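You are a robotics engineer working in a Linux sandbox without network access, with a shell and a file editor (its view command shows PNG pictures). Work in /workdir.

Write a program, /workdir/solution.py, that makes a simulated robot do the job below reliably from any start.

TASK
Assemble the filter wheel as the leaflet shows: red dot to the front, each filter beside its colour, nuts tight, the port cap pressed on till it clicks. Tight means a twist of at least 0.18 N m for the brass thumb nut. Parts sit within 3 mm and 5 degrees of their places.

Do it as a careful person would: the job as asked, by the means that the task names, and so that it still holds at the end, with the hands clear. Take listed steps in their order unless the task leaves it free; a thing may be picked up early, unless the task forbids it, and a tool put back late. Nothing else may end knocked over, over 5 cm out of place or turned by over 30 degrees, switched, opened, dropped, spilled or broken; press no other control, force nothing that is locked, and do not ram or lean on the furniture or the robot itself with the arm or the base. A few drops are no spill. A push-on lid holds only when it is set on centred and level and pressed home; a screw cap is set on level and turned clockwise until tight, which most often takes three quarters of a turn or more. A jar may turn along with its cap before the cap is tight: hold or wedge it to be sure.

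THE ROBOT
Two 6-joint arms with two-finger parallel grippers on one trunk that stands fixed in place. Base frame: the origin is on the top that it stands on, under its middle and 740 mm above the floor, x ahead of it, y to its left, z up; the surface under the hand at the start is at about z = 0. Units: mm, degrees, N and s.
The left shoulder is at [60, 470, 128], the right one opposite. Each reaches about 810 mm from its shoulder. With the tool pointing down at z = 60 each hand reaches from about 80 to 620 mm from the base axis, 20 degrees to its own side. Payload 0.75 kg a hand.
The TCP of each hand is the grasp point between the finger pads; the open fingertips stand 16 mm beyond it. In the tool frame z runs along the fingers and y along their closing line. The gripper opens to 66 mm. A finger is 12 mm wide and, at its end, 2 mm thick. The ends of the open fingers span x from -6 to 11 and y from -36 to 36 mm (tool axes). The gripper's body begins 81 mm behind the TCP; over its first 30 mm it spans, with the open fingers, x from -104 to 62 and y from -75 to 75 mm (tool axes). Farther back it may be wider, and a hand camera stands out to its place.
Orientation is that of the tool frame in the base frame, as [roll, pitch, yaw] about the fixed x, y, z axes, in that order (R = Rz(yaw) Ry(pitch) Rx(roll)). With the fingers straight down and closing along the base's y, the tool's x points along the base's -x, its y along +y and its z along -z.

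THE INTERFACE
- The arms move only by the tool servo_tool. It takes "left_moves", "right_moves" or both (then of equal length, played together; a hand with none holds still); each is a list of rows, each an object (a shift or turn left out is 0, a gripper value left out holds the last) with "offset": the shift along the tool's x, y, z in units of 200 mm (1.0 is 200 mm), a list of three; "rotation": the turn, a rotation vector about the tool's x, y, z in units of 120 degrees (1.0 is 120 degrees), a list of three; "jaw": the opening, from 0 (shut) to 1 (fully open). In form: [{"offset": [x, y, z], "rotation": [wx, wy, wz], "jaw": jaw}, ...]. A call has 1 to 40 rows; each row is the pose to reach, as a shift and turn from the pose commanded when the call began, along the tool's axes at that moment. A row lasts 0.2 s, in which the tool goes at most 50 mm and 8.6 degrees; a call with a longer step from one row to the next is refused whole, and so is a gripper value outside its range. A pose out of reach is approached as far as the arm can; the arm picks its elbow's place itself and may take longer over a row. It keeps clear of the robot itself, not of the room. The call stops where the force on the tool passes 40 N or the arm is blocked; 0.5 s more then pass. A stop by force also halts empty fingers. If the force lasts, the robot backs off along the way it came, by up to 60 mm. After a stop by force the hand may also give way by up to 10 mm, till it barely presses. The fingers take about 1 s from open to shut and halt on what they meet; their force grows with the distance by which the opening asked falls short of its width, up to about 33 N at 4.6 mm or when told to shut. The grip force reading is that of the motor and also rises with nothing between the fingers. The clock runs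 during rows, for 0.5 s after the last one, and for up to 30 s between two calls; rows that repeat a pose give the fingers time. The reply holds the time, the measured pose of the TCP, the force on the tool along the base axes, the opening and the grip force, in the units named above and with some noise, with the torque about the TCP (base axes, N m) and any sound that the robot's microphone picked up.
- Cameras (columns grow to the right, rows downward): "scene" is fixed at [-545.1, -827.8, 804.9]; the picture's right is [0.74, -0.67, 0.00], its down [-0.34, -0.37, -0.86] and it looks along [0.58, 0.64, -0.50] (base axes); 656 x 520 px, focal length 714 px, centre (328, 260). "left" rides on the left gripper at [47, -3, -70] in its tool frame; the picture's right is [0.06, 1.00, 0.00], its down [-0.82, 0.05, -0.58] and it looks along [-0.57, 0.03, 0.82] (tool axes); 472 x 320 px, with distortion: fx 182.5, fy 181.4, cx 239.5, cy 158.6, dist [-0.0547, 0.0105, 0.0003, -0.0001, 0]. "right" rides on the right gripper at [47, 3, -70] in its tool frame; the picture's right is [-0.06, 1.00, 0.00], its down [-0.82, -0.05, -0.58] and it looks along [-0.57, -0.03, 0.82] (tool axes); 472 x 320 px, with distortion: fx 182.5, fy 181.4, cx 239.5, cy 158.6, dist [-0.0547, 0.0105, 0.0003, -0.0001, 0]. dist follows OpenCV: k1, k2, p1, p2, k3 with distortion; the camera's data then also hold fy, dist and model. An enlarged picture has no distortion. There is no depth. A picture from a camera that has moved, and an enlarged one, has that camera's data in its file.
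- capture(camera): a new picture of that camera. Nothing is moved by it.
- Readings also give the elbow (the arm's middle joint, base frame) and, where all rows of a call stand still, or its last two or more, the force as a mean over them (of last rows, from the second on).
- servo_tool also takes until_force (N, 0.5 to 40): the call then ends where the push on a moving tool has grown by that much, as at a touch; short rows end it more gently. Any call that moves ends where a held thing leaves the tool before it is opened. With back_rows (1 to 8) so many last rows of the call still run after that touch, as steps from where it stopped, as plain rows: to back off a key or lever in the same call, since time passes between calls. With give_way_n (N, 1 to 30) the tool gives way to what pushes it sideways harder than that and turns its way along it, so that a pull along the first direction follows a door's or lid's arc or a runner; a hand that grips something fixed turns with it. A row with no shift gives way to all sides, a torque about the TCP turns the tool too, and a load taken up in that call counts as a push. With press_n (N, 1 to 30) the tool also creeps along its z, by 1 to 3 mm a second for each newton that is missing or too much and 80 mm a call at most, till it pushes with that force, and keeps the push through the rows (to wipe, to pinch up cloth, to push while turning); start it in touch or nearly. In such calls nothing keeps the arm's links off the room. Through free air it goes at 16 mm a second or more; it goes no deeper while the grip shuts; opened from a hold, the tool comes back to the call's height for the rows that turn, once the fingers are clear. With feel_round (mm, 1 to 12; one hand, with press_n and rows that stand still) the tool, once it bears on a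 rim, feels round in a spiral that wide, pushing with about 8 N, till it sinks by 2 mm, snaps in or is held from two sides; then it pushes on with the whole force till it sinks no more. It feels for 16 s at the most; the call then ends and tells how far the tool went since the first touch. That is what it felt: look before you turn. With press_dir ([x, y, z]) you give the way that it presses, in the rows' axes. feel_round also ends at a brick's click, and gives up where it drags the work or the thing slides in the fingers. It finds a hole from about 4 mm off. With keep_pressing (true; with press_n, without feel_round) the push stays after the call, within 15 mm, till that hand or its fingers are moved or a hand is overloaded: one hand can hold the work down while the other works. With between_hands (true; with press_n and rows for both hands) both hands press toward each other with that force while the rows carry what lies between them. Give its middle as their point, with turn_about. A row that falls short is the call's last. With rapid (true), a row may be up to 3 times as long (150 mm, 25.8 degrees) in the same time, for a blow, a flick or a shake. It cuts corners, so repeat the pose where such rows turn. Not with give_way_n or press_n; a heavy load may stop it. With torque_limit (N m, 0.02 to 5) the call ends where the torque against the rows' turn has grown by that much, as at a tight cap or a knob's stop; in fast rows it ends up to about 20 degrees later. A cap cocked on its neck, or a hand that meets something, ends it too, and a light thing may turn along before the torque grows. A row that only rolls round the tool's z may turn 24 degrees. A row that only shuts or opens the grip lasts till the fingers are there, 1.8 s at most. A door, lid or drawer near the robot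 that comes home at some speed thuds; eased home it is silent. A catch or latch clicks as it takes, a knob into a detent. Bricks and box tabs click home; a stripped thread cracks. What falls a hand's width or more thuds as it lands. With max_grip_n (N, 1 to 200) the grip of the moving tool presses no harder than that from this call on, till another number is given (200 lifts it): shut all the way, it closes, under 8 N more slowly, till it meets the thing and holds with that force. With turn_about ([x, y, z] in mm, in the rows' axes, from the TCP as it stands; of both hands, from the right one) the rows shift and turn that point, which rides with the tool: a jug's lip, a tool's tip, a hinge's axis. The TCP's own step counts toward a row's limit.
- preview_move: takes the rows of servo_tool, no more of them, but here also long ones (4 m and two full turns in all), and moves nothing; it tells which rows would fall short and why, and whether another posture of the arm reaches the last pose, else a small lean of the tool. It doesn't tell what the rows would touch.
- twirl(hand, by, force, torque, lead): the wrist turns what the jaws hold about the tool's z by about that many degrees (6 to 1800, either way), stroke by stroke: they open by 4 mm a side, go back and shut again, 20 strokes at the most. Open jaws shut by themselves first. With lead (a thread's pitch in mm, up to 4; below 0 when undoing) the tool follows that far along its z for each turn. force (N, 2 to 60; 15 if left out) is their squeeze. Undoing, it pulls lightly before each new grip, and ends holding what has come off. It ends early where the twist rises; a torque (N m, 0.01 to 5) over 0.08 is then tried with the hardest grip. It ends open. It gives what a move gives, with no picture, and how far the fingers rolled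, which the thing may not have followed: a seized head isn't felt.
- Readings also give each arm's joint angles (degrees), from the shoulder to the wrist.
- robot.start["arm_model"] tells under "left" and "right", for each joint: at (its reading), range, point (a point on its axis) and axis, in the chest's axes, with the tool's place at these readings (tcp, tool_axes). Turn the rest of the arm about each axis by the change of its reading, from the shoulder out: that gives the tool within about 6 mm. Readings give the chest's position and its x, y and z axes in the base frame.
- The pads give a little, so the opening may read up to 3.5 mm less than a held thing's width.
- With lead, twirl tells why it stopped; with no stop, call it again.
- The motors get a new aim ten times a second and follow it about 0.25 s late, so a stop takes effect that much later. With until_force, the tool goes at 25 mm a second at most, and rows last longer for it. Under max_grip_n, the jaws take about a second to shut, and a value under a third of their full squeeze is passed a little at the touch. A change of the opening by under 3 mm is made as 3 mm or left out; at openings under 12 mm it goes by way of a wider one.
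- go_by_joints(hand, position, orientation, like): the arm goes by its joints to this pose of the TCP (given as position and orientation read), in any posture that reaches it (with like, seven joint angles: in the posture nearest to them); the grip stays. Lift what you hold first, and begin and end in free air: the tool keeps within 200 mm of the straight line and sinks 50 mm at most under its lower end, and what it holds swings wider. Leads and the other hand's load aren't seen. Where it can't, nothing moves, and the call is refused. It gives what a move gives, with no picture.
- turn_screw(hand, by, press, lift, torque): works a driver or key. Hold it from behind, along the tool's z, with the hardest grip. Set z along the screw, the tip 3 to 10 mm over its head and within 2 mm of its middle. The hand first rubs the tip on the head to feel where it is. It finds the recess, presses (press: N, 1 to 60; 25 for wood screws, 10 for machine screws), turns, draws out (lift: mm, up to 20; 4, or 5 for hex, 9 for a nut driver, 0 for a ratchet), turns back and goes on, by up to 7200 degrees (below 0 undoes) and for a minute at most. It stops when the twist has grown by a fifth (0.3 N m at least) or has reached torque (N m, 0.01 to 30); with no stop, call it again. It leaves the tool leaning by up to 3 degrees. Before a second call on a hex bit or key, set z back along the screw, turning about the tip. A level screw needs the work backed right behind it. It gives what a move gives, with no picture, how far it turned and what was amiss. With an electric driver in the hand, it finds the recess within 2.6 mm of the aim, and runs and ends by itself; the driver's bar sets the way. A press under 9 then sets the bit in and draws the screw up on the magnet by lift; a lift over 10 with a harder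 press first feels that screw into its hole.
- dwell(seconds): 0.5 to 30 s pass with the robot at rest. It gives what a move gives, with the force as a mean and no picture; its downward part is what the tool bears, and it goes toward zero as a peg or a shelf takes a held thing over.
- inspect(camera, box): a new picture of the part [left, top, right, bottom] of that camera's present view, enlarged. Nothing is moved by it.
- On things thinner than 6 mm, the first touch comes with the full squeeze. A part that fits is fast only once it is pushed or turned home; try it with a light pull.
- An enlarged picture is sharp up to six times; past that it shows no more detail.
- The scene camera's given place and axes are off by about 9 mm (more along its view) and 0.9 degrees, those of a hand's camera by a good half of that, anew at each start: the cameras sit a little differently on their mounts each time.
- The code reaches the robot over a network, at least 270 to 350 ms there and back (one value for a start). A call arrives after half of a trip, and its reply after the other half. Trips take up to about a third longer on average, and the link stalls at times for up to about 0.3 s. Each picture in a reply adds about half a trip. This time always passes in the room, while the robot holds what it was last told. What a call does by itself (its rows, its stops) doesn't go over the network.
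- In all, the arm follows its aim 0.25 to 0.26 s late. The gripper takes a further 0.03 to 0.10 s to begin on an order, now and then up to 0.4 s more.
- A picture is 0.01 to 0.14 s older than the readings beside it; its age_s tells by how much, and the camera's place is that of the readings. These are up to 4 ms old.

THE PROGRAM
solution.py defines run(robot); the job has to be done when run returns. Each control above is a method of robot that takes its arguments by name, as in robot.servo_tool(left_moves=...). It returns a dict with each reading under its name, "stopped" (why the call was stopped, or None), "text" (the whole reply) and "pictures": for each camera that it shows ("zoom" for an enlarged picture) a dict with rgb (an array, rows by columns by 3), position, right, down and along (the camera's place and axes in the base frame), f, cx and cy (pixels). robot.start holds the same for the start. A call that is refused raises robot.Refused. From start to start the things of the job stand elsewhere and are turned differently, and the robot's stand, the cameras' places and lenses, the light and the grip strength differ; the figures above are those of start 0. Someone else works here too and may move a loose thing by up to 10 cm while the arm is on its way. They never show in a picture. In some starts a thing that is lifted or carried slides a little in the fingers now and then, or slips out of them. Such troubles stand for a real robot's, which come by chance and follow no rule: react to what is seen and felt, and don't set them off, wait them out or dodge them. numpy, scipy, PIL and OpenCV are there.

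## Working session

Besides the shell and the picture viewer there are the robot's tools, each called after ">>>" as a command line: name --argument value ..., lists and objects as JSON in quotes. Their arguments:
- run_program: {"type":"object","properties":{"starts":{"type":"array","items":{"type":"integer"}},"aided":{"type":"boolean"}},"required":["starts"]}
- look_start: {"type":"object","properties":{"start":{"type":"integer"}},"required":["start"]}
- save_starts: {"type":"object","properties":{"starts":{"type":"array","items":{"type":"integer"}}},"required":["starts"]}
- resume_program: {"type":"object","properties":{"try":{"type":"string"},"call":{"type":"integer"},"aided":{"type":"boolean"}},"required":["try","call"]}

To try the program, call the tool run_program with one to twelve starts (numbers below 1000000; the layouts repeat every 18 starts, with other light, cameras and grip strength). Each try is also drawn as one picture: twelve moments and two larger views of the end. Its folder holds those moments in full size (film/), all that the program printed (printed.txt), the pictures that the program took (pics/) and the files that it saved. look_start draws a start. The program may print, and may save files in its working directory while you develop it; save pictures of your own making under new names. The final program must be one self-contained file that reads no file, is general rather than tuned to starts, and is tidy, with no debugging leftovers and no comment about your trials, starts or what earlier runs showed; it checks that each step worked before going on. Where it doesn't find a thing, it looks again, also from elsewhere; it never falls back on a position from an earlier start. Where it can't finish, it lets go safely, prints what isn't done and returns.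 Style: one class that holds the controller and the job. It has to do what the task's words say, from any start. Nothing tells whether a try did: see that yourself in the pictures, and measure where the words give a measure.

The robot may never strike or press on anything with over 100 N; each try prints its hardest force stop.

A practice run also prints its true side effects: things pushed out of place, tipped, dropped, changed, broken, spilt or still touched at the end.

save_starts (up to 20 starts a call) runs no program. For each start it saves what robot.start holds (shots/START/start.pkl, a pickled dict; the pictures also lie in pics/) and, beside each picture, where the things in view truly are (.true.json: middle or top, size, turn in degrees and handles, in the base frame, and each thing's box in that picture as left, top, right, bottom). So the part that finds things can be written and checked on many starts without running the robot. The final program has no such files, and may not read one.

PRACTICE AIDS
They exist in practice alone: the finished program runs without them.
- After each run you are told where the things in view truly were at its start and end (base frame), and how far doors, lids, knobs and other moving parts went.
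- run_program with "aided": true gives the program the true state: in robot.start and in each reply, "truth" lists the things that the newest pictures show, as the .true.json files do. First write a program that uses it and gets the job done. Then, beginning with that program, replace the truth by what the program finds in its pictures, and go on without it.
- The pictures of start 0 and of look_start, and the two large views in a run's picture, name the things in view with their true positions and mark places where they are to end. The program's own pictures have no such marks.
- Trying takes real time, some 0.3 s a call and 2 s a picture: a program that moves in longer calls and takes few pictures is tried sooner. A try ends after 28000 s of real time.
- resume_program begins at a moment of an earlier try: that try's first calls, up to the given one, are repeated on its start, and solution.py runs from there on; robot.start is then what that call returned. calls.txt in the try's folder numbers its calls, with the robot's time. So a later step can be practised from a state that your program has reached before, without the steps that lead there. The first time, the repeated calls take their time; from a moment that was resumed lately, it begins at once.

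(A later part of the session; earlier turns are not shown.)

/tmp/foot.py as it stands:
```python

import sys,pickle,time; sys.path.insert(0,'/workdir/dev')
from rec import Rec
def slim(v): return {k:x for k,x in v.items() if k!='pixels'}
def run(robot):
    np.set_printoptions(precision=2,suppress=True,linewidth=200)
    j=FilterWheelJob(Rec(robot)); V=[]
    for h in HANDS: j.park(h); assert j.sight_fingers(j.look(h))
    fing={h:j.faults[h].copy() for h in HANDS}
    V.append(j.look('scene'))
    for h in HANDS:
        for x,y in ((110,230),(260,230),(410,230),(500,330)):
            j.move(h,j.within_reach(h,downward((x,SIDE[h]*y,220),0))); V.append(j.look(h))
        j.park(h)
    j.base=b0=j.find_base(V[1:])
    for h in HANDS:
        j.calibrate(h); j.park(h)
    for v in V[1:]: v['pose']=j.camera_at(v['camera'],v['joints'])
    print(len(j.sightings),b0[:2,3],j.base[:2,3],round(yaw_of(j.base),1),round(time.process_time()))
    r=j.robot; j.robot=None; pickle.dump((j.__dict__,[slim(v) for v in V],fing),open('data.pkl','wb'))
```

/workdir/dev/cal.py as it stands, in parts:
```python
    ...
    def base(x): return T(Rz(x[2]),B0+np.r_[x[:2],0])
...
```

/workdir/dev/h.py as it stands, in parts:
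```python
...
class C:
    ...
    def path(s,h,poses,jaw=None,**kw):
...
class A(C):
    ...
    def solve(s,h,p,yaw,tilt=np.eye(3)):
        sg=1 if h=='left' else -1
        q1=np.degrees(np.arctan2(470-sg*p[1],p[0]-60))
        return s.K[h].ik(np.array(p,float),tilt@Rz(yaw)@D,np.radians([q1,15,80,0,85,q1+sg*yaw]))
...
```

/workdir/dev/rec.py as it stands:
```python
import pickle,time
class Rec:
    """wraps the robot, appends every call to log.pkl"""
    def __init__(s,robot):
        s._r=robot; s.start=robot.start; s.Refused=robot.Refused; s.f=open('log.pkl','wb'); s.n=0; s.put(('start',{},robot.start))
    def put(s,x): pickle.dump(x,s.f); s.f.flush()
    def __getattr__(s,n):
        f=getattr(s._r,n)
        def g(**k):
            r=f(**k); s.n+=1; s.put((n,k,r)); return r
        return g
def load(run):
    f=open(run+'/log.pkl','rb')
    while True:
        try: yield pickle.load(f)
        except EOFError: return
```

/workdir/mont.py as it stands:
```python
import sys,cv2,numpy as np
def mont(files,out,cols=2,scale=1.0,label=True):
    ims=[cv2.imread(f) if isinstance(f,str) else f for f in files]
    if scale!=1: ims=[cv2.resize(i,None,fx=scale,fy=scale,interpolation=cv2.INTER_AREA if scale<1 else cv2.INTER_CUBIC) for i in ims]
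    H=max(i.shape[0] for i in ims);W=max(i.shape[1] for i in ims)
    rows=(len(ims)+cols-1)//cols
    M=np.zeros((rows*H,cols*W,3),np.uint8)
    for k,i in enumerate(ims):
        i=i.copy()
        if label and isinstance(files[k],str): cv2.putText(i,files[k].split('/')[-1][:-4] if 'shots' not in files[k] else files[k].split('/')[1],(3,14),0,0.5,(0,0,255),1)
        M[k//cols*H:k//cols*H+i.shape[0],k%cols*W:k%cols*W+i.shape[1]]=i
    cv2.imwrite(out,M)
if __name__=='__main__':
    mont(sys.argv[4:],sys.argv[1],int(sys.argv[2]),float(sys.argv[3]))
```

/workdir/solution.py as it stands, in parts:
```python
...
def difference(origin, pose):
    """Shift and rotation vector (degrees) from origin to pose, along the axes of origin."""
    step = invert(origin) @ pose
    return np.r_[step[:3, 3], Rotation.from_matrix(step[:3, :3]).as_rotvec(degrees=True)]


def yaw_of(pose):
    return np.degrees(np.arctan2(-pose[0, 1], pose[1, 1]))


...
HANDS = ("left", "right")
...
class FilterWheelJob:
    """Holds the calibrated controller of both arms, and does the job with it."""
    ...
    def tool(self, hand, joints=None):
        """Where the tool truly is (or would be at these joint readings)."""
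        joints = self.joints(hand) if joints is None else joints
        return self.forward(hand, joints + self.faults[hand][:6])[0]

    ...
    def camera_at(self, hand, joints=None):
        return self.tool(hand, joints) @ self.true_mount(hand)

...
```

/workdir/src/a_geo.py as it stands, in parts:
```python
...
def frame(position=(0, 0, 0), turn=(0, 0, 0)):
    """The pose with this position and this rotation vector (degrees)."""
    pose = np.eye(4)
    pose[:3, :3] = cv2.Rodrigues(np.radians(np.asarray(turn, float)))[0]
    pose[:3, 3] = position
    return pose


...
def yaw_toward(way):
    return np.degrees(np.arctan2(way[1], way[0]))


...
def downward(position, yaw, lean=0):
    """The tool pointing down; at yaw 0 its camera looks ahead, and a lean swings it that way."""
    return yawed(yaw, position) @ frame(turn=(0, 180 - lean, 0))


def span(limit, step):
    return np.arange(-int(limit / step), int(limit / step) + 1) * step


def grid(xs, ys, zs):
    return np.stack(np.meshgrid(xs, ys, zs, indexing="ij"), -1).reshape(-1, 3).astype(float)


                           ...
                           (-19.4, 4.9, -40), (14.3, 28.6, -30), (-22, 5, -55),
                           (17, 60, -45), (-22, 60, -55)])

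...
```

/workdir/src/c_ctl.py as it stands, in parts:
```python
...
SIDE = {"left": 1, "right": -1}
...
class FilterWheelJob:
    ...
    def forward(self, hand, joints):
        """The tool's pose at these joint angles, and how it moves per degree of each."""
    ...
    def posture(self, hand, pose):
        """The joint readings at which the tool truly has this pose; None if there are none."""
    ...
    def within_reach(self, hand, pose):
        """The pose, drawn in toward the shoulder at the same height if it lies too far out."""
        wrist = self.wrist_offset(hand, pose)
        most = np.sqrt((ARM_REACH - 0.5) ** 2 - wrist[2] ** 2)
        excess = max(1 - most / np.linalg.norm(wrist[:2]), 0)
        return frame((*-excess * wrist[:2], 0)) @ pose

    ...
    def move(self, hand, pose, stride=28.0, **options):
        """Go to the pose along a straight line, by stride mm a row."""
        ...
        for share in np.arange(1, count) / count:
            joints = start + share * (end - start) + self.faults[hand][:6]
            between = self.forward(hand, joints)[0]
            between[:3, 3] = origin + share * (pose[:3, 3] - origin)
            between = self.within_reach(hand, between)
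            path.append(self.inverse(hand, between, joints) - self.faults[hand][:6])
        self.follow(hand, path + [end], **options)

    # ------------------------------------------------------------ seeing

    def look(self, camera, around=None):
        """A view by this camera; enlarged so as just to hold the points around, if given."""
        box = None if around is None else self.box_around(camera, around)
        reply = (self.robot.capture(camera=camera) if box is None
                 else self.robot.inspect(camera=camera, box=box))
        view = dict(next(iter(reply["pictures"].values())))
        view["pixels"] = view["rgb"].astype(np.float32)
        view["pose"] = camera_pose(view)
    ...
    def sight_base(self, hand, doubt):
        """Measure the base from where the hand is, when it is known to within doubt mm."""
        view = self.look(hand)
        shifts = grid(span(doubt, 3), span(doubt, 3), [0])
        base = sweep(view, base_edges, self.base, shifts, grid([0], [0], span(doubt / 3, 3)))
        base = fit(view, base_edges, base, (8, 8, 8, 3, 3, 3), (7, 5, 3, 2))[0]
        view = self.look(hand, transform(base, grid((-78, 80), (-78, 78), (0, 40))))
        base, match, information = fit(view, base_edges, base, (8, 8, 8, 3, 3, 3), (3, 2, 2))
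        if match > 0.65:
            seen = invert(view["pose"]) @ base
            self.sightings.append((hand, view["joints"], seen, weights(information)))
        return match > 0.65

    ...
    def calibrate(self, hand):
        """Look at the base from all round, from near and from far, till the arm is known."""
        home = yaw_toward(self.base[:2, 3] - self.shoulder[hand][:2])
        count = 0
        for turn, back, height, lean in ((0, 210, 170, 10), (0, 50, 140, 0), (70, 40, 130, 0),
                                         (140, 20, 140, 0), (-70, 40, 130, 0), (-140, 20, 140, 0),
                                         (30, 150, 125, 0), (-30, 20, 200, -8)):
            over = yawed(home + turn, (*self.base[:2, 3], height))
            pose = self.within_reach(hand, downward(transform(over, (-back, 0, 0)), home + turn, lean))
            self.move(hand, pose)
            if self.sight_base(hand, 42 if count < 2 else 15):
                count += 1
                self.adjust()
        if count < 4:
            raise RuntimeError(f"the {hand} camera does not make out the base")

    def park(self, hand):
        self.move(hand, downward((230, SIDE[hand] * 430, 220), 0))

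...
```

>>> run_program --starts '[100,101]'

```text
start 100: the program ran to its end; ended at 146 s after 77 calls; force stops 0; side effects: none; picture: runs/011_start100/film.png
truly, at the start (base frame, mm): thrust bush middle [102.0, -183.0, 5.0], turned 29.0 degrees; pocket wheel middle [233.0, -99.0, 11.0], turned 144.0 degrees; red filter cell middle [469.0, -314.0, 8.0], turned -102.0 degrees; orange filter cell middle [534.0, -190.0, 8.0], turned -27.0 degrees; yellow filter cell middle [460.0, -195.0, 8.0], turned -95.0 degrees; green filter cell middle [398.0, -160.0, 8.0], turned 27.0 degrees; teal filter cell middle [144.0, -258.0, 8.0], turned 16.0 degrees; blue filter cell middle [284.0, -222.0, 8.0], turned 14.0 degrees; purple filter cell middle [342.0, -233.0, 8.0], turned 75.0 degrees; grey filter cell middle [427.0, 49.0, 8.0], turned -75.0 degrees; clear wheel cover middle [243.0, 289.0, 13.0], turned -171.0 degrees; brass thumb nut middle [464.0, 114.0, 7.0], turned -113.0 degrees; brass thumb nut middle [366.0, 263.0, 7.0], turned -91.0 degrees; brass thumb nut middle [457.0, 360.0, 7.0], turned -89.0 degrees; port cap middle [440.0, 223.0, 6.0], turned -114.0 degrees; filter wheel leaflet middle [601.0, 77.0, 133.0], turned -90.0 degrees
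truly, at the end (base frame, mm): thrust bush middle [102.0, -183.0, 5.0], turned 29.0 degrees; pocket wheel middle [233.0, -99.0, 11.0], turned 144.0 degrees; red filter cell middle [469.0, -314.0, 8.0], turned -102.0 degrees; orange filter cell middle [534.0, -190.0, 8.0], turned -27.0 degrees; yellow filter cell middle [460.0, -195.0, 8.0], turned -95.0 degrees; green filter cell middle [398.0, -160.0, 8.0], turned 27.0 degrees; teal filter cell middle [144.0, -258.0, 8.0], turned 16.0 degrees; blue filter cell middle [284.0, -222.0, 8.0], turned 14.0 degrees; purple filter cell middle [342.0, -233.0, 8.0], turned 75.0 degrees; grey filter cell middle [427.0, 49.0, 8.0], turned -75.0 degrees; clear wheel cover middle [243.0, 289.0, 13.0], turned -171.0 degrees; brass thumb nut middle [464.0, 114.0, 7.0], turned -113.0 degrees; brass thumb nut middle [366.0, 263.0, 7.0], turned -91.0 degrees; brass thumb nut middle [457.0, 360.0, 7.0], turned -89.0 degrees; port cap middle [440.0, 223.0, 6.0], turned -114.0 degrees; diode laser head middle [224.0, 505.0, 21.0], turned -90.0 degrees
16 [320. 100.] [314.52  66.25] -1.7 9

start 101: the program ran to its end; ended at 143 s after 77 calls; force stops 0; side effects: none; picture: runs/011_start101/film.png
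truly, at the start (base frame, mm): thrust bush middle [396.0, -178.0, 5.0], turned 179.0 degrees; pocket wheel middle [186.0, -110.0, 11.0], turned -20.0 degrees; red filter cell middle [409.0, -103.0, 8.0], turned -114.0 degrees; orange filter cell middle [442.0, -197.0, 8.0], turned -178.0 degrees; yellow filter cell middle [297.0, -107.0, 8.0], turned -142.0 degrees; green filter cell middle [182.0, 97.0, 8.0], turned 83.0 degrees; teal filter cell middle [305.0, -213.0, 8.0], turned 170.0 degrees; blue filter cell middle [445.0, -25.0, 8.0], turned 161.0 degrees; purple filter cell middle [502.0, -236.0, 8.0], turned 153.0 degrees; grey filter cell middle [106.0, 80.0, 8.0], turned -147.0 degrees; clear wheel cover middle [169.0, 232.0, 13.0], turned -37.0 degrees; brass thumb nut middle [416.0, 163.0, 7.0], turned 83.0 degrees; brass thumb nut middle [310.0, 247.0, 7.0], turned -68.0 degrees; brass thumb nut middle [395.0, 294.0, 7.0], turned -86.0 degrees; port cap middle [364.0, 232.0, 6.0], turned -105.0 degrees; filter wheel leaflet middle [600.0, 76.0, 133.0], turned -90.0 degrees
truly, at the end (base frame, mm): thrust bush middle [396.0, -178.0, 5.0], turned 179.0 degrees; pocket wheel middle [186.0, -110.0, 11.0], turned -20.0 degrees; red filter cell middle [409.0, -103.0, 8.0], turned -114.0 degrees; orange filter cell middle [442.0, -197.0, 8.0], turned -178.0 degrees; yellow filter cell middle [297.0, -107.0, 8.0], turned -142.0 degrees; green filter cell middle [182.0, 97.0, 8.0], turned 83.0 degrees; teal filter cell middle [305.0, -213.0, 8.0], turned 170.0 degrees; blue filter cell middle [445.0, -25.0, 8.0], turned 161.0 degrees; purple filter cell middle [502.0, -236.0, 8.0], turned 153.0 degrees; grey filter cell middle [106.0, 80.0, 8.0], turned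 -147.0 degrees; clear wheel cover middle [169.0, 232.0, 13.0], turned -37.0 degrees; brass thumb nut middle [416.0, 163.0, 7.0], turned 83.0 degrees; brass thumb nut middle [310.0, 247.0, 7.0], turned -68.0 degrees; brass thumb nut middle [395.0, 294.0, 7.0], turned -86.0 degrees; port cap middle [364.0, 232.0, 6.0], turned -105.0 degrees; screen clip middle [225.0, 420.0, 13.0], turned -90.0 degrees
18 [308.  88.] [308.71  75.93] -0.2 10
```

```bash
cd /workdir && cat > /tmp/v.py <<'E'
import sys,pickle,glob; sys.path[:0]=['src','dev','.']
from solution import *
np.set_printoptions(precision=2,suppress=True,linewidth=200)
for run in sorted(glob.glob('runs/011*')):
    d,V,fing=pickle.load(open(run+'/data.pkl','rb')); j=FilterWheelJob.__new__(FilterWheelJob); j.__dict__=d
    print(run,j.base[:2,3],yaw_of(j.base))
    for h in HANDS: print(h,j.faults[h],'\n fing',fing[h][6:])
    for h,q,seen,w in j.sightings:
        if q is not None: print(h,j.tool(h,q)[:3,3].round(),round(yaw_of(j.tool(h,q))),difference(j.base,j.camera_at(h,q)@seen))
E
python3 /tmp/v.py
```

```text
runs/011_start100 [314.52  66.25] -1.684687650388934
left [-0.03 -0.   -0.04  3.26 -4.49  0.75  1.66  3.36  0.19 -0.26 -0.22  0.18] 
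 fing [ 0.93  2.29 -0.76 -0.67 -0.07  0.18]
right [ -2.14  -0.29   0.57   0.43   1.87  -1.72  -2.78  -1.18 -12.75  -0.3    0.08  -0.19] 
 fing [ -2.33  -1.41 -13.33  -0.23  -0.13  -0.2 ]
left [291. 123. 141.] -53 [-0.09  0.11  0.5  -0.11 -0.05  0.25]
left [273.  56. 131.] 16 [ 0.07  0.47 -0.33  0.13 -0.06  0.02]
left [313.  47. 141.] 84 [ 0.17 -0.04  0.02  0.15 -0.02 -0.03]
left [338. 100. 131.] -126 [-0.07  0.24  0.34  0.   -0.12  0.11]
left [332.  60. 140.] 164 [ 0.19 -0.14  0.2   0.17 -0.01 -0.01]
left [180. 131. 128.] -24 [-0.43 -0.12 -0.67  0.3  -0.09  0.17]
left [313.  86. 197.] -86 [ 0.09 -0.35  0.06  0.13  0.08 -0.16]
right [309.   3. 138.] 64 [-0.27 -0.37 -0.05 -0.   -0.01 -0.09]
right [333.  20. 130.] 134 [ 0.31 -0.02  0.36  0.03 -0.06  0.02]
right [306.  28. 138.] -156 [-0.05  0.19 -0.07 -0.13  0.13  0.04]
right [269.  55. 132.] -7 [ 0.45 -0.17 -0.39 -0.24 -0.07 -0.  ]
right [287.  34. 137.] -76 [ 0.14  0.02  0.01 -0.2  -0.12  0.02]
right [327. -84. 127.] 95 [-0.1   0.06  0.13 -0.06 -0.14 -0.2 ]
right [265.  -6. 199.] 34 [-0.31  0.17 -0.21  0.02 -0.02 -0.04]
runs/011_start101 [308.71  75.93] -0.24916570527235277
left [-0.69 -0.39  0.99  1.45 -1.65  1.1   1.5   2.23  2.73  0.03  0.15  0.15] 
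 fing [ 1.29  1.49  2.41 -0.28  0.24  0.15]
right [-2.03 -0.26  0.07  4.71  0.6   1.91  2.22 -1.35 -0.81 -0.75 -0.12 -0.55] 
 fing [ 2.49 -1.15 -1.76 -0.59 -0.23 -0.62]
left [192. 262. 164.] -55 [-1.02 -0.45 -0.71  0.01 -0.06  0.05]
left [278. 117. 139.] -55 [-0.11  0.07 -0.16 -0.1   0.07  0.1 ]
left [269.  66. 130.] 13 [ 0.05  0.13  0.18  0.07 -0.04 -0.01]
left [307.  57. 142.] 83 [ 0.12  0.05  0.16  0.24  0.   -0.02]
left [334. 108. 129.] -127 [ 0.05  0.02  0.06 -0.04 -0.07  0.09]
left [326.  68. 141.] 163 [ 0.05 -0.2  -0.11  0.13  0.12  0.06]
left [176. 144. 126.] -26 [-0.24 -0.13  0.05  0.03 -0.01  0.03]
left [310.  94. 197.] -87 [ 0.41 -0.14  0.08 -0.06 -0.02  0.02]
right [ 212. -117.  167.] 61 [-0.43 -0.05 -0.01 -0.23 -0.02 -0.22]
right [284.  32. 138.] 65 [ 0.27 -0.11  0.02 -0.05 -0.    0.01]
right [328.  29. 131.] 136 [ 0.44 -0.12  0.34 -0.06 -0.05 -0.  ]
right [302.  32. 137.] -154 [-0.01 -0.03 -0.17 -0.1   0.07 -0.09]
right [259.  56. 132.] -6 [ 0.33  0.08 -0.12 -0.25 -0.03  0.04]
right [281.  42. 145.] -74 [-0.3  -0.   -0.1  -0.3  -0.05 -0.01]
right [321. -76. 121.] 96 [-0.09 -0.08  0.33 -0.05 -0.07 -0.28]
right [261.  -3. 202.] 35 [-0.11  0.16  0.14 -0.07 -0.05 -0.02]
```

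```bash
cd /workdir && cat > /tmp/v.py <<'E'
import sys,pickle,glob; sys.path[:0]=['src','dev','.']
from mont import mont
d,V,fing=pickle.load(open('runs/011_start100/data.pkl','rb'))
ims=[]
for v in V[1:]:
    im=v['rgb'][:,:,::-1].copy(); im[v['blind'],2]=140; ims.append(im)
mont(ims,'/tmp/a.png',3)
E
python3 /tmp/v.py
```

```text
(no output)
```

View /tmp/a.png

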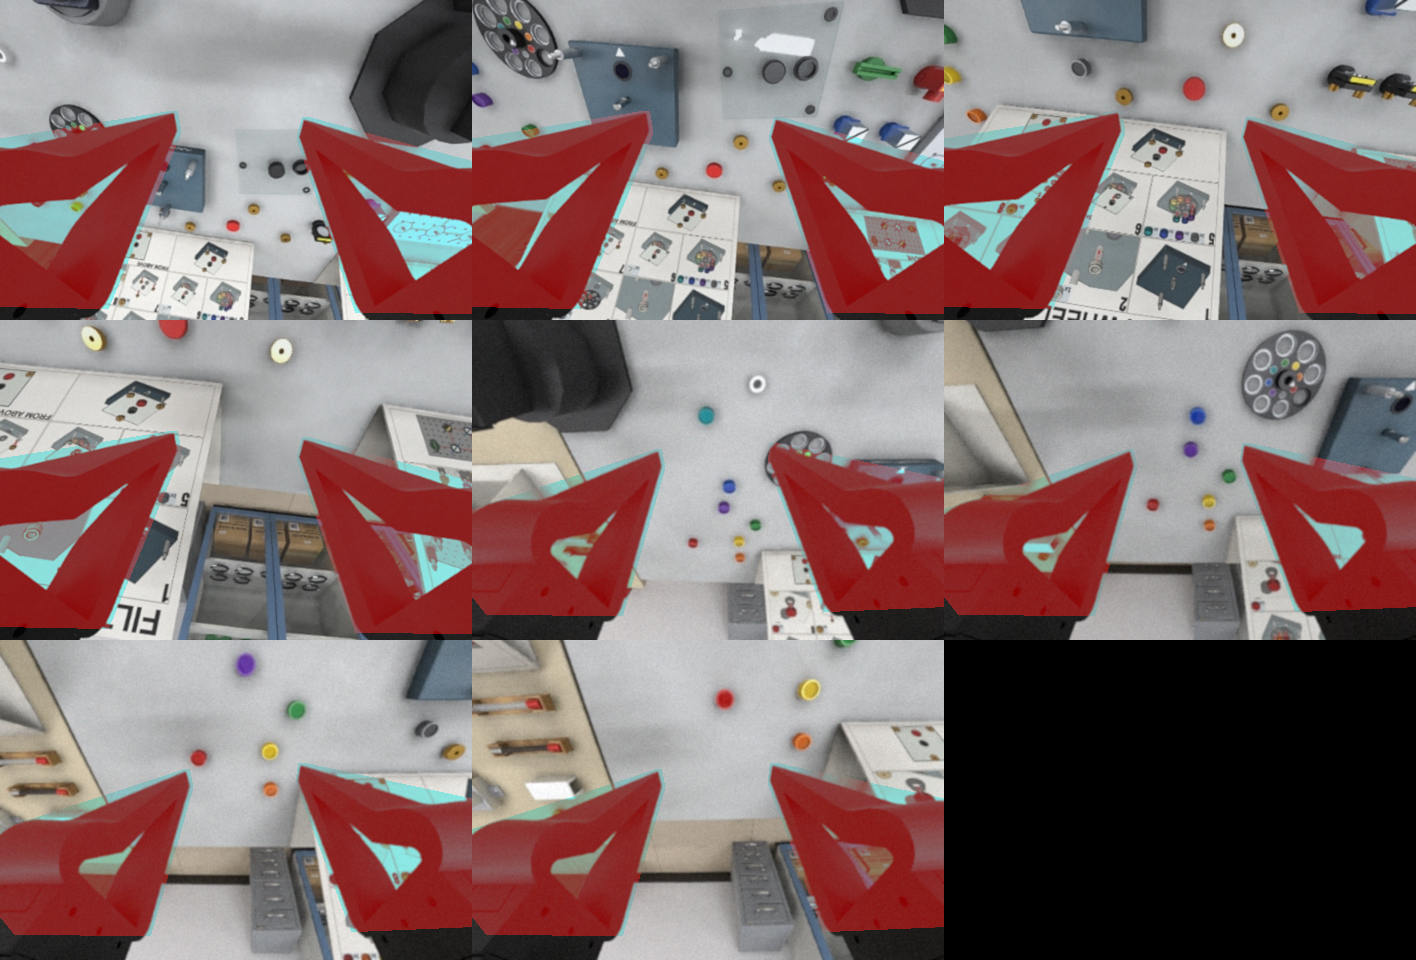

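```bash
cd /workdir && python3 - <<'E'
s=open('src/c_ctl.py').read()
s=s.replace('''    # ------------------------------------------------------------ seeing
''','''    def settle(self, hand, pose, slack=0.3, turn_slack=1.5):
        """Nudge the tool onto a pose that it is near. Tells whether it got there.

        The arm's joints stick and slip by about a millimetre, so the wrist does the last bit.
        """
        goal = self.posture(hand, pose)
        for _ in range(8):
            joints = self.joints(hand)
            slope = self.forward(hand, joints)[1]
            step = goal - joints
            miss = slope @ step
            if np.hypot(*miss[:2]) < slack and abs(miss[2]) < 1 and abs(miss[5]) < turn_slack:
                return True
            step[:3] *= abs(step[:3]) * np.linalg.norm(slope[:3, :3], axis=0) > 0.8
            level = [0, 1, 5]
            left = (miss - slope[:, :3] @ step[:3])[level]
            step[3:] = np.linalg.solve(slope[level, 3:], left)
            step[3:] *= abs(step[3:]) > (slack / 7, slack / 7, turn_slack / 2)
            self.follow(hand, [joints + step])
        return np.linalg.norm(difference(pose, self.tool(hand))[:3]) < 2

    # ------------------------------------------------------------ seeing
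''')
s=s.replace('''((0, 210, 170, 10), (0, 50, 140, 0), (70, 40, 130, 0),
                                         (140, 20, 140, 0), (-70, 40, 130, 0), (-140, 20, 140, 0),
                                         (30, 150, 125, 0), (-30, 20, 200, -8))''','''((0, 20, 190, 0), (70, 40, 130, 0), (140, 20, 140, 0),
                                         (0, 50, 130, 0), (-70, 40, 130, 0), (-140, 20, 140, 0),
                                         (-20, 140, 125, 0), (0, 220, 170, 10))''')
s=s.replace("42 if count < 2 else 15","(60, 30, 15)[min(count, 2)]").replace("span(doubt / 3, 3)","span(doubt / 4, 3)")
open('src/c_ctl.py','w').write(s)
s=open('src/a_geo.py').read()
s=s.replace("(17, 60, -45), (-22, 60, -55)])","(17, 60, -45), (-45, 60, -70), (-45, 5, -70)])")
open('src/a_geo.py','w').write(s)
s=open('/tmp/foot.py').read()
s=s.replace("    r=j.robot;","""    import os; from truth import job
    CU=[]; ST=[]; st=int(os.getcwd().split('start')[-1]); T=job(st); rs=np.random.RandomState(st)
    fol=j.follow
    def follow(hand,path,*a,**k):
        q0=j.joints(hand); w0=j.way[hand].copy(); a0=j.aim[hand].copy(); fol(hand,path,*a,**k); ST.append((hand,len(path),q0,w0,a0,path[-1],j.aim[hand].copy(),j.joints(hand),tag))
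    j.follow=follow; tag=None
    for h in HANDS:
        done=set()
        for t in T:
            x,y,_=t['centre']; n=t['name']
            if (y>0)!=(h=='left') or n in done or x>470 or ('cell' in n and n.split()[0] not in('grey','red','yellow')): continue
            yaw=yaw_toward([x-60,y-470*SIDE[h]])+rs.uniform(-60,60); top=t['size'][2]
            P=downward((x,y,top+55),yaw)
            if j.posture(h,P) is None or np.hypot(x,y)<150 or np.hypot(x-60,abs(y)-470)<200 or np.hypot(x-j.base[0,3],y-j.base[1,3])<135 and top<20: continue
            done.add(n); tag=None; H=j.tool(h); H[2,3]=140; j.move(h,j.within_reach(h,H)); j.move(h,j.within_reach(h,frame((0,0,140-top-55))@P)); tag='down'; j.move(h,P)
            v=j.look(h); R=t['size'][0]/2+6; z=j.look(h,grid((x-R,x+R),(y-R,y+R),(0,top))); CU.append((t,slim(v),slim(z)))
            P=frame((*rs.uniform(-3,3,2),-12))@P; tag='down'; j.move(h,P); tag='settle'; j.settle(h,P,.3,.2 if 'cover' in n else 1.5); tag='final'; j.move(h,frame((0,0,-8))@P,stride=4)
        tag=None; H=j.tool(h); H[2,3]=140; j.move(h,j.within_reach(h,H)); j.park(h)
    del j.follow; pickle.dump((CU,ST),open('close.pkl','wb'))
    r=j.robot;""")
open('/tmp/foot.py','w').write(s)
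E
cat src/a_geo.py src/c_ctl.py /tmp/foot.py > solution.py
```

```text
(no output)
```

>>> run_program --starts '[90,92,93,96,97,99,102,103,104,106]'

```text
start 90: the program ran to its end; ended at 271 s after 175 calls; force stops 0; side effects: none; picture: runs/012_start90/film.png
truly, at the start (base frame, mm): thrust bush middle [86.0, 71.0, 5.0], turned 100.0 degrees; pocket wheel middle [311.0, -109.0, 11.0], turned -8.0 degrees; red filter cell middle [448.0, 153.0, 8.0], turned -43.0 degrees; orange filter cell middle [153.0, 42.0, 8.0], turned -167.0 degrees; yellow filter cell middle [384.0, -358.0, 8.0], turned 164.0 degrees; green filter cell middle [427.0, -34.0, 8.0], turned 69.0 degrees; teal filter cell middle [175.0, -139.0, 8.0], turned 147.0 degrees; blue filter cell middle [454.0, -117.0, 8.0], turned -176.0 degrees; purple filter cell middle [452.0, 19.0, 8.0], turned 36.0 degrees; grey filter cell middle [117.0, -210.0, 8.0], turned 13.0 degrees; clear wheel cover middle [165.0, 233.0, 13.0], turned 154.0 degrees; brass thumb nut middle [400.0, 187.0, 7.0], turned -99.0 degrees; brass thumb nut middle [348.0, 239.0, 7.0], turned -92.0 degrees; brass thumb nut middle [317.0, 374.0, 7.0], turned -89.0 degrees; port cap middle [381.0, 314.0, 6.0], turned -68.0 degrees; beam splitter head middle [310.0, 425.0, 21.0], turned -90.0 degrees
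truly, at the end (base frame, mm): thrust bush middle [86.0, 71.0, 5.0], turned 100.0 degrees; pocket wheel middle [311.0, -109.0, 11.0], turned -8.0 degrees; red filter cell middle [448.0, 153.0, 8.0], turned -43.0 degrees; orange filter cell middle [153.0, 42.0, 8.0], turned -167.0 degrees; yellow filter cell middle [384.0, -358.0, 8.0], turned 164.0 degrees; green filter cell middle [427.0, -34.0, 8.0], turned 69.0 degrees; teal filter cell middle [175.0, -139.0, 8.0], turned 147.0 degrees; blue filter cell middle [454.0, -117.0, 8.0], turned -176.0 degrees; purple filter cell middle [452.0, 19.0, 8.0], turned 36.0 degrees; grey filter cell middle [117.0, -210.0, 8.0], turned 13.0 degrees; clear wheel cover middle [165.0, 233.0, 13.0], turned 154.0 degrees; brass thumb nut middle [400.0, 187.0, 7.0], turned -99.0 degrees; brass thumb nut middle [348.0, 239.0, 7.0], turned -92.0 degrees; brass thumb nut middle [317.0, 374.0, 7.0], turned -89.0 degrees; port cap middle [381.0, 314.0, 6.0], turned -68.0 degrees; diode laser head middle [224.0, 505.0, 21.0], turned -90.0 degrees
18 [332.  80.] [305.03  74.65] 0.0 11

start 92: the program ran to its end; ended at 270 s after 168 calls; force stops 0; side effects: none; picture: runs/012_start92/film.png
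truly, at the start (base frame, mm): thrust bush middle [458.0, -275.0, 5.0], turned 46.0 degrees; pocket wheel middle [168.0, -95.0, 11.0], turned -42.0 degrees; red filter cell middle [586.0, -174.0, 8.0], turned 51.0 degrees; orange filter cell middle [336.0, -162.0, 8.0], turned -132.0 degrees; yellow filter cell middle [269.0, -316.0, 8.0], turned 51.0 degrees; green filter cell middle [389.0, -314.0, 8.0], turned 2.0 degrees; teal filter cell middle [185.0, -226.0, 8.0], turned 89.0 degrees; blue filter cell middle [459.0, -218.0, 8.0], turned 18.0 degrees; purple filter cell middle [117.0, 30.0, 8.0], turned 126.0 degrees; grey filter cell middle [392.0, -209.0, 8.0], turned 66.0 degrees; clear wheel cover middle [191.0, 244.0, 13.0], turned 24.0 degrees; brass thumb nut middle [457.0, 58.0, 7.0], turned -56.0 degrees; brass thumb nut middle [456.0, 186.0, 7.0], turned -127.0 degrees; brass thumb nut middle [357.0, 218.0, 7.0], turned 89.0 degrees; port cap middle [379.0, 358.0, 6.0], turned -107.0 degrees; filter wheel leaflet middle [600.0, 107.0, 133.0], turned -89.0 degrees
truly, at the end (base frame, mm): thrust bush middle [458.0, -275.0, 5.0], turned 46.0 degrees; pocket wheel middle [168.0, -95.0, 11.0], turned -42.0 degrees; red filter cell middle [586.0, -174.0, 8.0], turned 51.0 degrees; orange filter cell middle [336.0, -162.0, 8.0], turned -132.0 degrees; yellow filter cell middle [269.0, -316.0, 8.0], turned 51.0 degrees; green filter cell middle [389.0, -314.0, 8.0], turned 2.0 degrees; teal filter cell middle [185.0, -226.0, 8.0], turned 89.0 degrees; blue filter cell middle [459.0, -218.0, 8.0], turned 18.0 degrees; purple filter cell middle [117.0, 30.0, 8.0], turned 126.0 degrees; grey filter cell middle [392.0, -209.0, 8.0], turned 66.0 degrees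; clear wheel cover middle [191.0, 244.0, 13.0], turned 24.0 degrees; brass thumb nut middle [457.0, 58.0, 7.0], turned -56.0 degrees; brass thumb nut middle [456.0, 186.0, 7.0], turned -127.0 degrees; brass thumb nut middle [357.0, 218.0, 7.0], turned 89.0 degrees; port cap middle [379.0, 358.0, 6.0], turned -107.0 degrees; screen clip middle [225.0, 420.0, 13.0], turned -90.0 degrees
18 [316.  72.] [300.79  75.65] 0.6 10

start 93: the program ran to its end; ended at 287 s after 189 calls; force stops 0; side effects: none; picture: runs/012_start93/film.png
truly, at the start (base frame, mm): thrust bush middle [459.0, -274.0, 5.0], turned 119.0 degrees; pocket wheel middle [306.0, -140.0, 11.0], turned -75.0 degrees; red filter cell middle [156.0, 90.0, 8.0], turned -16.0 degrees; orange filter cell middle [186.0, -274.0, 8.0], turned 29.0 degrees; yellow filter cell middle [300.0, -341.0, 8.0], turned 7.0 degrees; green filter cell middle [389.0, -245.0, 8.0], turned -149.0 degrees; teal filter cell middle [553.0, -215.0, 8.0], turned -48.0 degrees; blue filter cell middle [442.0, -129.0, 8.0], turned 149.0 degrees; purple filter cell middle [453.0, 21.0, 8.0], turned 68.0 degrees; grey filter cell middle [452.0, 99.0, 8.0], turned 84.0 degrees; clear wheel cover middle [137.0, 241.0, 13.0], turned -167.0 degrees; brass thumb nut middle [283.0, 179.0, 7.0], turned -7.0 degrees; brass thumb nut middle [270.0, 295.0, 7.0], turned 41.0 degrees; brass thumb nut middle [418.0, 367.0, 7.0], turned -75.0 degrees; port cap middle [428.0, 230.0, 6.0], turned -118.0 degrees; filter wheel leaflet middle [599.0, 75.0, 133.0], turned -90.0 degrees
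truly, at the end (base frame, mm): thrust bush middle [459.0, -274.0, 5.0], turned 119.0 degrees; pocket wheel middle [306.0, -140.0, 11.0], turned -75.0 degrees; red filter cell middle [156.0, 90.0, 8.0], turned -16.0 degrees; orange filter cell middle [186.0, -274.0, 8.0], turned 29.0 degrees; yellow filter cell middle [300.0, -341.0, 8.0], turned 7.0 degrees; green filter cell middle [389.0, -245.0, 8.0], turned -149.0 degrees; teal filter cell middle [553.0, -215.0, 8.0], turned -48.0 degrees; blue filter cell middle [442.0, -129.0, 8.0], turned 149.0 degrees; purple filter cell middle [453.0, 21.0, 8.0], turned 68.0 degrees; grey filter cell middle [452.0, 99.0, 8.0], turned 84.0 degrees; clear wheel cover middle [137.0, 241.0, 13.0], turned -167.0 degrees; brass thumb nut middle [283.0, 179.0, 7.0], turned -7.0 degrees; brass thumb nut middle [270.0, 295.0, 7.0], turned 41.0 degrees; brass thumb nut middle [418.0, 367.0, 7.0], turned -75.0 degrees; port cap middle [428.0, 230.0, 6.0], turned -118.0 degrees; diode laser head middle [224.0, 505.0, 21.0], turned -90.0 degrees
18 [324.  80.] [301.71  73.56] 0.2 10

start 96: the program ran to its end; ended at 290 s after 172 calls; force stops 0; side effects: none; picture: runs/012_start96/film.png
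truly, at the start (base frame, mm): thrust bush middle [318.0, -403.0, 5.0], turned 159.0 degrees; pocket wheel middle [289.0, -253.0, 11.0], turned -165.0 degrees; red filter cell middle [446.0, -291.0, 8.0], turned -171.0 degrees; orange filter cell middle [87.0, -238.0, 8.0], turned -10.0 degrees; yellow filter cell middle [400.0, -288.0, 8.0], turned -179.0 degrees; green filter cell middle [271.0, -395.0, 8.0], turned 148.0 degrees; teal filter cell middle [87.0, -161.0, 8.0], turned 173.0 degrees; blue filter cell middle [442.0, -105.0, 8.0], turned 37.0 degrees; purple filter cell middle [432.0, -28.0, 8.0], turned 21.0 degrees; grey filter cell middle [170.0, -137.0, 8.0], turned -96.0 degrees; clear wheel cover middle [167.0, 178.0, 13.0], turned -105.0 degrees; brass thumb nut middle [415.0, 72.0, 7.0], turned 13.0 degrees; brass thumb nut middle [363.0, 154.0, 7.0], turned -117.0 degrees; brass thumb nut middle [349.0, 269.0, 7.0], turned -104.0 degrees; port cap middle [447.0, 173.0, 6.0], turned -63.0 degrees; mirror head middle [396.0, 405.0, 23.0], turned -90.0 degrees
truly, at the end (base frame, mm): thrust bush middle [318.0, -403.0, 5.0], turned 159.0 degrees; pocket wheel middle [289.0, -253.0, 11.0], turned -165.0 degrees; red filter cell middle [446.0, -291.0, 8.0], turned -171.0 degrees; orange filter cell middle [87.0, -238.0, 8.0], turned -10.0 degrees; yellow filter cell middle [400.0, -288.0, 8.0], turned -179.0 degrees; green filter cell middle [271.0, -395.0, 8.0], turned 148.0 degrees; teal filter cell middle [87.0, -161.0, 8.0], turned 173.0 degrees; blue filter cell middle [442.0, -105.0, 8.0], turned 37.0 degrees; purple filter cell middle [432.0, -28.0, 8.0], turned 21.0 degrees; grey filter cell middle [170.0, -137.0, 8.0], turned -96.0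 degrees; clear wheel cover middle [167.0, 178.0, 13.0], turned -105.0 degrees; brass thumb nut middle [415.0, 72.0, 7.0], turned 13.0 degrees; brass thumb nut middle [363.0, 154.0, 7.0], turned -117.0 degrees; brass thumb nut middle [349.0, 269.0, 7.0], turned -104.0 degrees; port cap middle [447.0, 173.0, 6.0], turned -63.0 degrees; diode laser head middle [224.0, 405.0, 21.0], turned -90.0 degrees
18 [292. -16.] [311.13 -26.07] 0.2 10

start 97: the program ran to its end; ended at 293 s after 183 calls; force stops 0; side effects: none; picture: runs/012_start97/film.png
truly, at the start (base frame, mm): thrust bush middle [492.0, -393.0, 5.0], turned 82.0 degrees; pocket wheel middle [179.0, -180.0, 11.0], turned -52.0 degrees; red filter cell middle [392.0, -176.0, 8.0], turned 48.0 degrees; orange filter cell middle [137.0, -334.0, 8.0], turned 19.0 degrees; yellow filter cell middle [430.0, -252.0, 8.0], turned -161.0 degrees; green filter cell middle [159.0, 59.0, 8.0], turned -111.0 degrees; teal filter cell middle [223.0, -368.0, 8.0], turned -132.0 degrees; blue filter cell middle [440.0, -35.0, 8.0], turned 53.0 degrees; purple filter cell middle [341.0, -374.0, 8.0], turned -175.0 degrees; grey filter cell middle [390.0, 79.0, 8.0], turned -129.0 degrees; clear wheel cover middle [270.0, 175.0, 13.0], turned -92.0 degrees; brass thumb nut middle [423.0, 26.0, 7.0], turned 132.0 degrees; brass thumb nut middle [456.0, 120.0, 7.0], turned -106.0 degrees; brass thumb nut middle [424.0, 223.0, 7.0], turned -77.0 degrees; port cap middle [407.0, 173.0, 6.0], turned -98.0 degrees; mirror head middle [396.0, 405.0, 23.0], turned -90.0 degrees
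truly, at the end (base frame, mm): thrust bush middle [492.0, -393.0, 5.0], turned 82.0 degrees; pocket wheel middle [179.0, -180.0, 11.0], turned -52.0 degrees; red filter cell middle [392.0, -176.0, 8.0], turned 48.0 degrees; orange filter cell middle [137.0, -334.0, 8.0], turned 19.0 degrees; yellow filter cell middle [430.0, -252.0, 8.0], turned -161.0 degrees; green filter cell middle [159.0, 59.0, 8.0], turned -111.0 degrees; teal filter cell middle [223.0, -368.0, 8.0], turned -132.0 degrees; blue filter cell middle [440.0, -35.0, 8.0], turned 53.0 degrees; purple filter cell middle [341.0, -374.0, 8.0], turned -175.0 degrees; grey filter cell middle [390.0, 79.0, 8.0], turned -129.0 degrees; clear wheel cover middle [270.0, 175.0, 13.0], turned -92.0 degrees; brass thumb nut middle [423.0, 26.0, 7.0], turned 132.0 degrees; brass thumb nut middle [456.0, 120.0, 7.0], turned -106.0 degrees; brass thumb nut middle [424.0, 223.0, 7.0], turned -77.0 degrees; port cap middle [407.0, 173.0, 6.0], turned -98.0 degrees; beam splitter head middle [310.0, 405.0, 21.0], turned -90.0 degrees
18 [328. -32.] [299.7 -22.4] 0.4 10

start 99: the program ran to its end; ended at 232 s after 141 calls; force stops 0; side effects: none; picture: runs/012_start99/film.png
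truly, at the start (base frame, mm): thrust bush middle [127.0, -57.0, 5.0], turned 62.0 degrees; pocket wheel middle [219.0, -314.0, 11.0], turned -51.0 degrees; red filter cell middle [188.0, -190.0, 8.0], turned -37.0 degrees; orange filter cell middle [366.0, -328.0, 8.0], turned 137.0 degrees; yellow filter cell middle [557.0, -403.0, 8.0], turned 86.0 degrees; green filter cell middle [483.0, -381.0, 8.0], turned -5.0 degrees; teal filter cell middle [429.0, -150.0, 8.0], turned 40.0 degrees; blue filter cell middle [180.0, -464.0, 8.0], turned 171.0 degrees; purple filter cell middle [433.0, -271.0, 8.0], turned 179.0 degrees; grey filter cell middle [435.0, 4.0, 8.0], turned 150.0 degrees; clear wheel cover middle [226.0, 64.0, 13.0], turned 175.0 degrees; brass thumb nut middle [340.0, -17.0, 7.0], turned 138.0 degrees; brass thumb nut middle [378.0, 46.0, 7.0], turned -77.0 degrees; brass thumb nut middle [354.0, 148.0, 7.0], turned -71.0 degrees; port cap middle [418.0, 130.0, 6.0], turned -103.0 degrees; beam splitter head middle [310.0, 225.0, 21.0], turned -90.0 degrees
truly, at the end (base frame, mm): thrust bush middle [127.0, -57.0, 5.0], turned 62.0 degrees; pocket wheel middle [219.0, -314.0, 11.0], turned -51.0 degrees; red filter cell middle [188.0, -190.0, 8.0], turned -37.0 degrees; orange filter cell middle [366.0, -328.0, 8.0], turned 137.0 degrees; yellow filter cell middle [557.0, -403.0, 8.0], turned 86.0 degrees; green filter cell middle [483.0, -381.0, 8.0], turned -5.0 degrees; teal filter cell middle [429.0, -150.0, 8.0], turned 40.0 degrees; blue filter cell middle [180.0, -464.0, 8.0], turned 171.0 degrees; purple filter cell middle [433.0, -271.0, 8.0], turned 179.0 degrees; grey filter cell middle [435.0, 4.0, 8.0], turned 150.0 degrees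; clear wheel cover middle [226.0, 64.0, 13.0], turned 175.0 degrees; brass thumb nut middle [340.0, -17.0, 7.0], turned 138.0 degrees; brass thumb nut middle [378.0, 46.0, 7.0], turned -77.0 degrees; brass thumb nut middle [354.0, 148.0, 7.0], turned -71.0 degrees; port cap middle [418.0, 130.0, 6.0], turned -103.0 degrees; beam splitter head middle [310.0, 305.0, 21.0], turned -90.0 degrees
18 [ 308. -112.] [ 306.54 -126.8 ] -0.0 10

start 102: the program ran to its end; ended at 235 s after 156 calls; force stops 0; side effects: none; picture: runs/012_start102/film.png
truly, at the start (base frame, mm): thrust bush middle [443.0, -183.0, 5.0], turned 15.0 degrees; pocket wheel middle [206.0, -218.0, 11.0], turned -168.0 degrees; red filter cell middle [523.0, -455.0, 8.0], turned 67.0 degrees; orange filter cell middle [563.0, -341.0, 8.0], turned 84.0 degrees; yellow filter cell middle [345.0, -198.0, 8.0], turned 4.0 degrees; green filter cell middle [325.0, -321.0, 8.0], turned 131.0 degrees; teal filter cell middle [249.0, -323.0, 8.0], turned 114.0 degrees; blue filter cell middle [429.0, -51.0, 8.0], turned -38.0 degrees; purple filter cell middle [404.0, -251.0, 8.0], turned -83.0 degrees; grey filter cell middle [137.0, -58.0, 8.0], turned -173.0 degrees; clear wheel cover middle [229.0, 100.0, 13.0], turned -49.0 degrees; brass thumb nut middle [399.0, 81.0, 7.0], turned -30.0 degrees; brass thumb nut middle [412.0, 135.0, 7.0], turned 4.0 degrees; brass thumb nut middle [497.0, 176.0, 7.0], turned -69.0 degrees; port cap middle [465.0, 90.0, 6.0], turned -98.0 degrees; mirror head middle [396.0, 355.0, 23.0], turned -90.0 degrees
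truly, at the end (base frame, mm): thrust bush middle [443.0, -183.0, 5.0], turned 15.0 degrees; pocket wheel middle [206.0, -218.0, 11.0], turned -168.0 degrees; red filter cell middle [523.0, -455.0, 8.0], turned 67.0 degrees; orange filter cell middle [563.0, -341.0, 8.0], turned 84.0 degrees; yellow filter cell middle [345.0, -198.0, 8.0], turned 4.0 degrees; green filter cell middle [325.0, -321.0, 8.0], turned 131.0 degrees; teal filter cell middle [249.0, -323.0, 8.0], turned 114.0 degrees; blue filter cell middle [429.0, -51.0, 8.0], turned -38.0 degrees; purple filter cell middle [404.0, -251.0, 8.0], turned -83.0 degrees; grey filter cell middle [137.0, -58.0, 8.0], turned -173.0 degrees; clear wheel cover middle [229.0, 100.0, 13.0], turned -49.0 degrees; brass thumb nut middle [399.0, 81.0, 7.0], turned -30.0 degrees; brass thumb nut middle [412.0, 135.0, 7.0], turned 4.0 degrees; brass thumb nut middle [497.0, 176.0, 7.0], turned -69.0 degrees; port cap middle [465.0, 90.0, 6.0], turned -98.0 degrees; screen clip middle [225.0, 270.0, 13.0], turned -90.0 degrees
18 [336. -48.] [305.97 -78.3 ] -0.4 10

start 103: the program ran to its end; ended at 251 s after 156 calls; force stops 0; side effects: none; picture: runs/012_start103/film.png
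truly, at the start (base frame, mm): thrust bush middle [451.0, -287.0, 5.0], turned 159.0 degrees; pocket wheel middle [241.0, -302.0, 11.0], turned -120.0 degrees; red filter cell middle [392.0, -445.0, 8.0], turned 102.0 degrees; orange filter cell middle [380.0, -306.0, 8.0], turned 43.0 degrees; yellow filter cell middle [410.0, -82.0, 8.0], turned -158.0 degrees; green filter cell middle [297.0, -498.0, 8.0], turned -4.0 degrees; teal filter cell middle [483.0, -342.0, 8.0], turned 168.0 degrees; blue filter cell middle [424.0, -221.0, 8.0], turned 156.0 degrees; purple filter cell middle [171.0, -113.0, 8.0], turned -49.0 degrees; grey filter cell middle [372.0, 77.0, 8.0], turned 103.0 degrees; clear wheel cover middle [205.0, 83.0, 13.0], turned 81.0 degrees; brass thumb nut middle [351.0, 4.0, 7.0], turned -28.0 degrees; brass thumb nut middle [350.0, 126.0, 7.0], turned -77.0 degrees; brass thumb nut middle [404.0, 144.0, 7.0], turned -109.0 degrees; port cap middle [424.0, 3.0, 6.0], turned 82.0 degrees; beam splitter head middle [310.0, 225.0, 21.0], turned -90.0 degrees
truly, at the end (base frame, mm): thrust bush middle [451.0, -287.0, 5.0], turned 159.0 degrees; pocket wheel middle [241.0, -302.0, 11.0], turned -120.0 degrees; red filter cell middle [392.0, -445.0, 8.0], turned 102.0 degrees; orange filter cell middle [380.0, -306.0, 8.0], turned 43.0 degrees; yellow filter cell middle [410.0, -82.0, 8.0], turned -158.0 degrees; green filter cell middle [297.0, -498.0, 8.0], turned -4.0 degrees; teal filter cell middle [483.0, -342.0, 8.0], turned 168.0 degrees; blue filter cell middle [424.0, -221.0, 8.0], turned 156.0 degrees; purple filter cell middle [171.0, -113.0, 8.0], turned -49.0 degrees; grey filter cell middle [372.0, 77.0, 8.0], turned 103.0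 degrees; clear wheel cover middle [205.0, 83.0, 13.0], turned 81.0 degrees; brass thumb nut middle [351.0, 4.0, 7.0], turned -28.0 degrees; brass thumb nut middle [350.0, 126.0, 7.0], turned -77.0 degrees; brass thumb nut middle [404.0, 144.0, 7.0], turned -109.0 degrees; port cap middle [424.0, 3.0, 6.0], turned 82.0 degrees; diode laser head middle [224.0, 305.0, 21.0], turned -90.0 degrees
18 [ 320. -128.] [ 309.64 -125.11] 0.2 10

start 104: the program ran to its end; ended at 288 s after 181 calls; force stops 0; side effects: none; picture: runs/012_start104/film.png
truly, at the start (base frame, mm): thrust bush middle [156.0, 68.0, 5.0], turned 72.0 degrees; pocket wheel middle [200.0, -101.0, 11.0], turned -58.0 degrees; red filter cell middle [372.0, -167.0, 8.0], turned 134.0 degrees; orange filter cell middle [408.0, -282.0, 8.0], turned -35.0 degrees; yellow filter cell middle [35.0, -90.0, 8.0], turned 90.0 degrees; green filter cell middle [353.0, -222.0, 8.0], turned 163.0 degrees; teal filter cell middle [428.0, -70.0, 8.0], turned 52.0 degrees; blue filter cell middle [485.0, -228.0, 8.0], turned 117.0 degrees; purple filter cell middle [419.0, 71.0, 8.0], turned -47.0 degrees; grey filter cell middle [250.0, -249.0, 8.0], turned 178.0 degrees; clear wheel cover middle [257.0, 290.0, 13.0], turned 5.0 degrees; brass thumb nut middle [456.0, 207.0, 7.0], turned -117.0 degrees; brass thumb nut middle [418.0, 275.0, 7.0], turned -92.0 degrees; brass thumb nut middle [374.0, 216.0, 7.0], turned 117.0 degrees; port cap middle [424.0, 326.0, 6.0], turned -88.0 degrees; filter wheel leaflet middle [600.0, 77.0, 133.0], turned -90.0 degrees
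truly, at the end (base frame, mm): thrust bush middle [156.0, 68.0, 5.0], turned 72.0 degrees; pocket wheel middle [200.0, -101.0, 11.0], turned -58.0 degrees; red filter cell middle [372.0, -167.0, 8.0], turned 134.0 degrees; orange filter cell middle [408.0, -282.0, 8.0], turned -35.0 degrees; yellow filter cell middle [35.0, -90.0, 8.0], turned 90.0 degrees; green filter cell middle [353.0, -222.0, 8.0], turned 163.0 degrees; teal filter cell middle [428.0, -70.0, 8.0], turned 52.0 degrees; blue filter cell middle [485.0, -228.0, 8.0], turned 117.0 degrees; purple filter cell middle [419.0, 71.0, 8.0], turned -47.0 degrees; grey filter cell middle [250.0, -249.0, 8.0], turned 178.0 degrees; clear wheel cover middle [257.0, 290.0, 13.0], turned 5.0 degrees; brass thumb nut middle [456.0, 207.0, 7.0], turned -117.0 degrees; brass thumb nut middle [418.0, 275.0, 7.0], turned -92.0 degrees; brass thumb nut middle [374.0, 216.0, 7.0], turned 117.0 degrees; port cap middle [424.0, 326.0, 6.0], turned -88.0 degrees; screen clip middle [225.0, 420.0, 13.0], turned -90.0 degrees
18 [336.  68.] [308.36  77.9 ] 1.1 10

start 106: the program ran to its end; ended at 304 s after 188 calls; force stops 0; side effects: none; picture: runs/012_start106/film.png
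truly, at the start (base frame, mm): thrust bush middle [289.0, -251.0, 5.0], turned 158.0 degrees; pocket wheel middle [261.0, -86.0, 11.0], turned 4.0 degrees; red filter cell middle [359.0, -86.0, 8.0], turned -158.0 degrees; orange filter cell middle [171.0, 41.0, 8.0], turned -101.0 degrees; yellow filter cell middle [466.0, -174.0, 8.0], turned -128.0 degrees; green filter cell middle [230.0, -203.0, 8.0], turned -97.0 degrees; teal filter cell middle [366.0, -303.0, 8.0], turned -123.0 degrees; blue filter cell middle [361.0, -143.0, 8.0], turned 94.0 degrees; purple filter cell middle [43.0, -95.0, 8.0], turned -173.0 degrees; grey filter cell middle [420.0, -117.0, 8.0], turned 116.0 degrees; clear wheel cover middle [238.0, 287.0, 13.0], turned -88.0 degrees; brass thumb nut middle [426.0, 211.0, 7.0], turned -43.0 degrees; brass thumb nut middle [359.0, 202.0, 7.0], turned -116.0 degrees; brass thumb nut middle [457.0, 358.0, 7.0], turned -18.0 degrees; port cap middle [393.0, 291.0, 6.0], turned -100.0 degrees; filter wheel leaflet middle [605.0, 103.0, 133.0], turned -90.0 degrees
truly, at the end (base frame, mm): thrust bush middle [289.0, -251.0, 5.0], turned 158.0 degrees; pocket wheel middle [261.0, -86.0, 11.0], turned 4.0 degrees; red filter cell middle [435.0, -62.0, 8.0], turned -159.0 degrees; orange filter cell middle [171.0, 41.0, 8.0], turned -101.0 degrees; yellow filter cell middle [466.0, -174.0, 8.0], turned -128.0 degrees; green filter cell middle [230.0, -203.0, 8.0], turned -97.0 degrees; teal filter cell middle [366.0, -303.0, 8.0], turned -123.0 degrees; blue filter cell middle [361.0, -143.0, 8.0], turned 94.0 degrees; purple filter cell middle [43.0, -95.0, 8.0], turned -173.0 degrees; grey filter cell middle [420.0, -117.0, 8.0], turned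 116.0 degrees; clear wheel cover middle [238.0, 287.0, 13.0], turned -88.0 degrees; brass thumb nut middle [426.0, 211.0, 7.0], turned -43.0 degrees; brass thumb nut middle [359.0, 202.0, 7.0], turned -116.0 degrees; brass thumb nut middle [457.0, 358.0, 7.0], turned -18.0 degrees; port cap middle [393.0, 291.0, 6.0], turned -100.0 degrees; diode laser head middle [224.0, 505.0, 21.0], turned -90.0 degrees
18 [304.  92.] [300.84  70.01] -0.8 10
```

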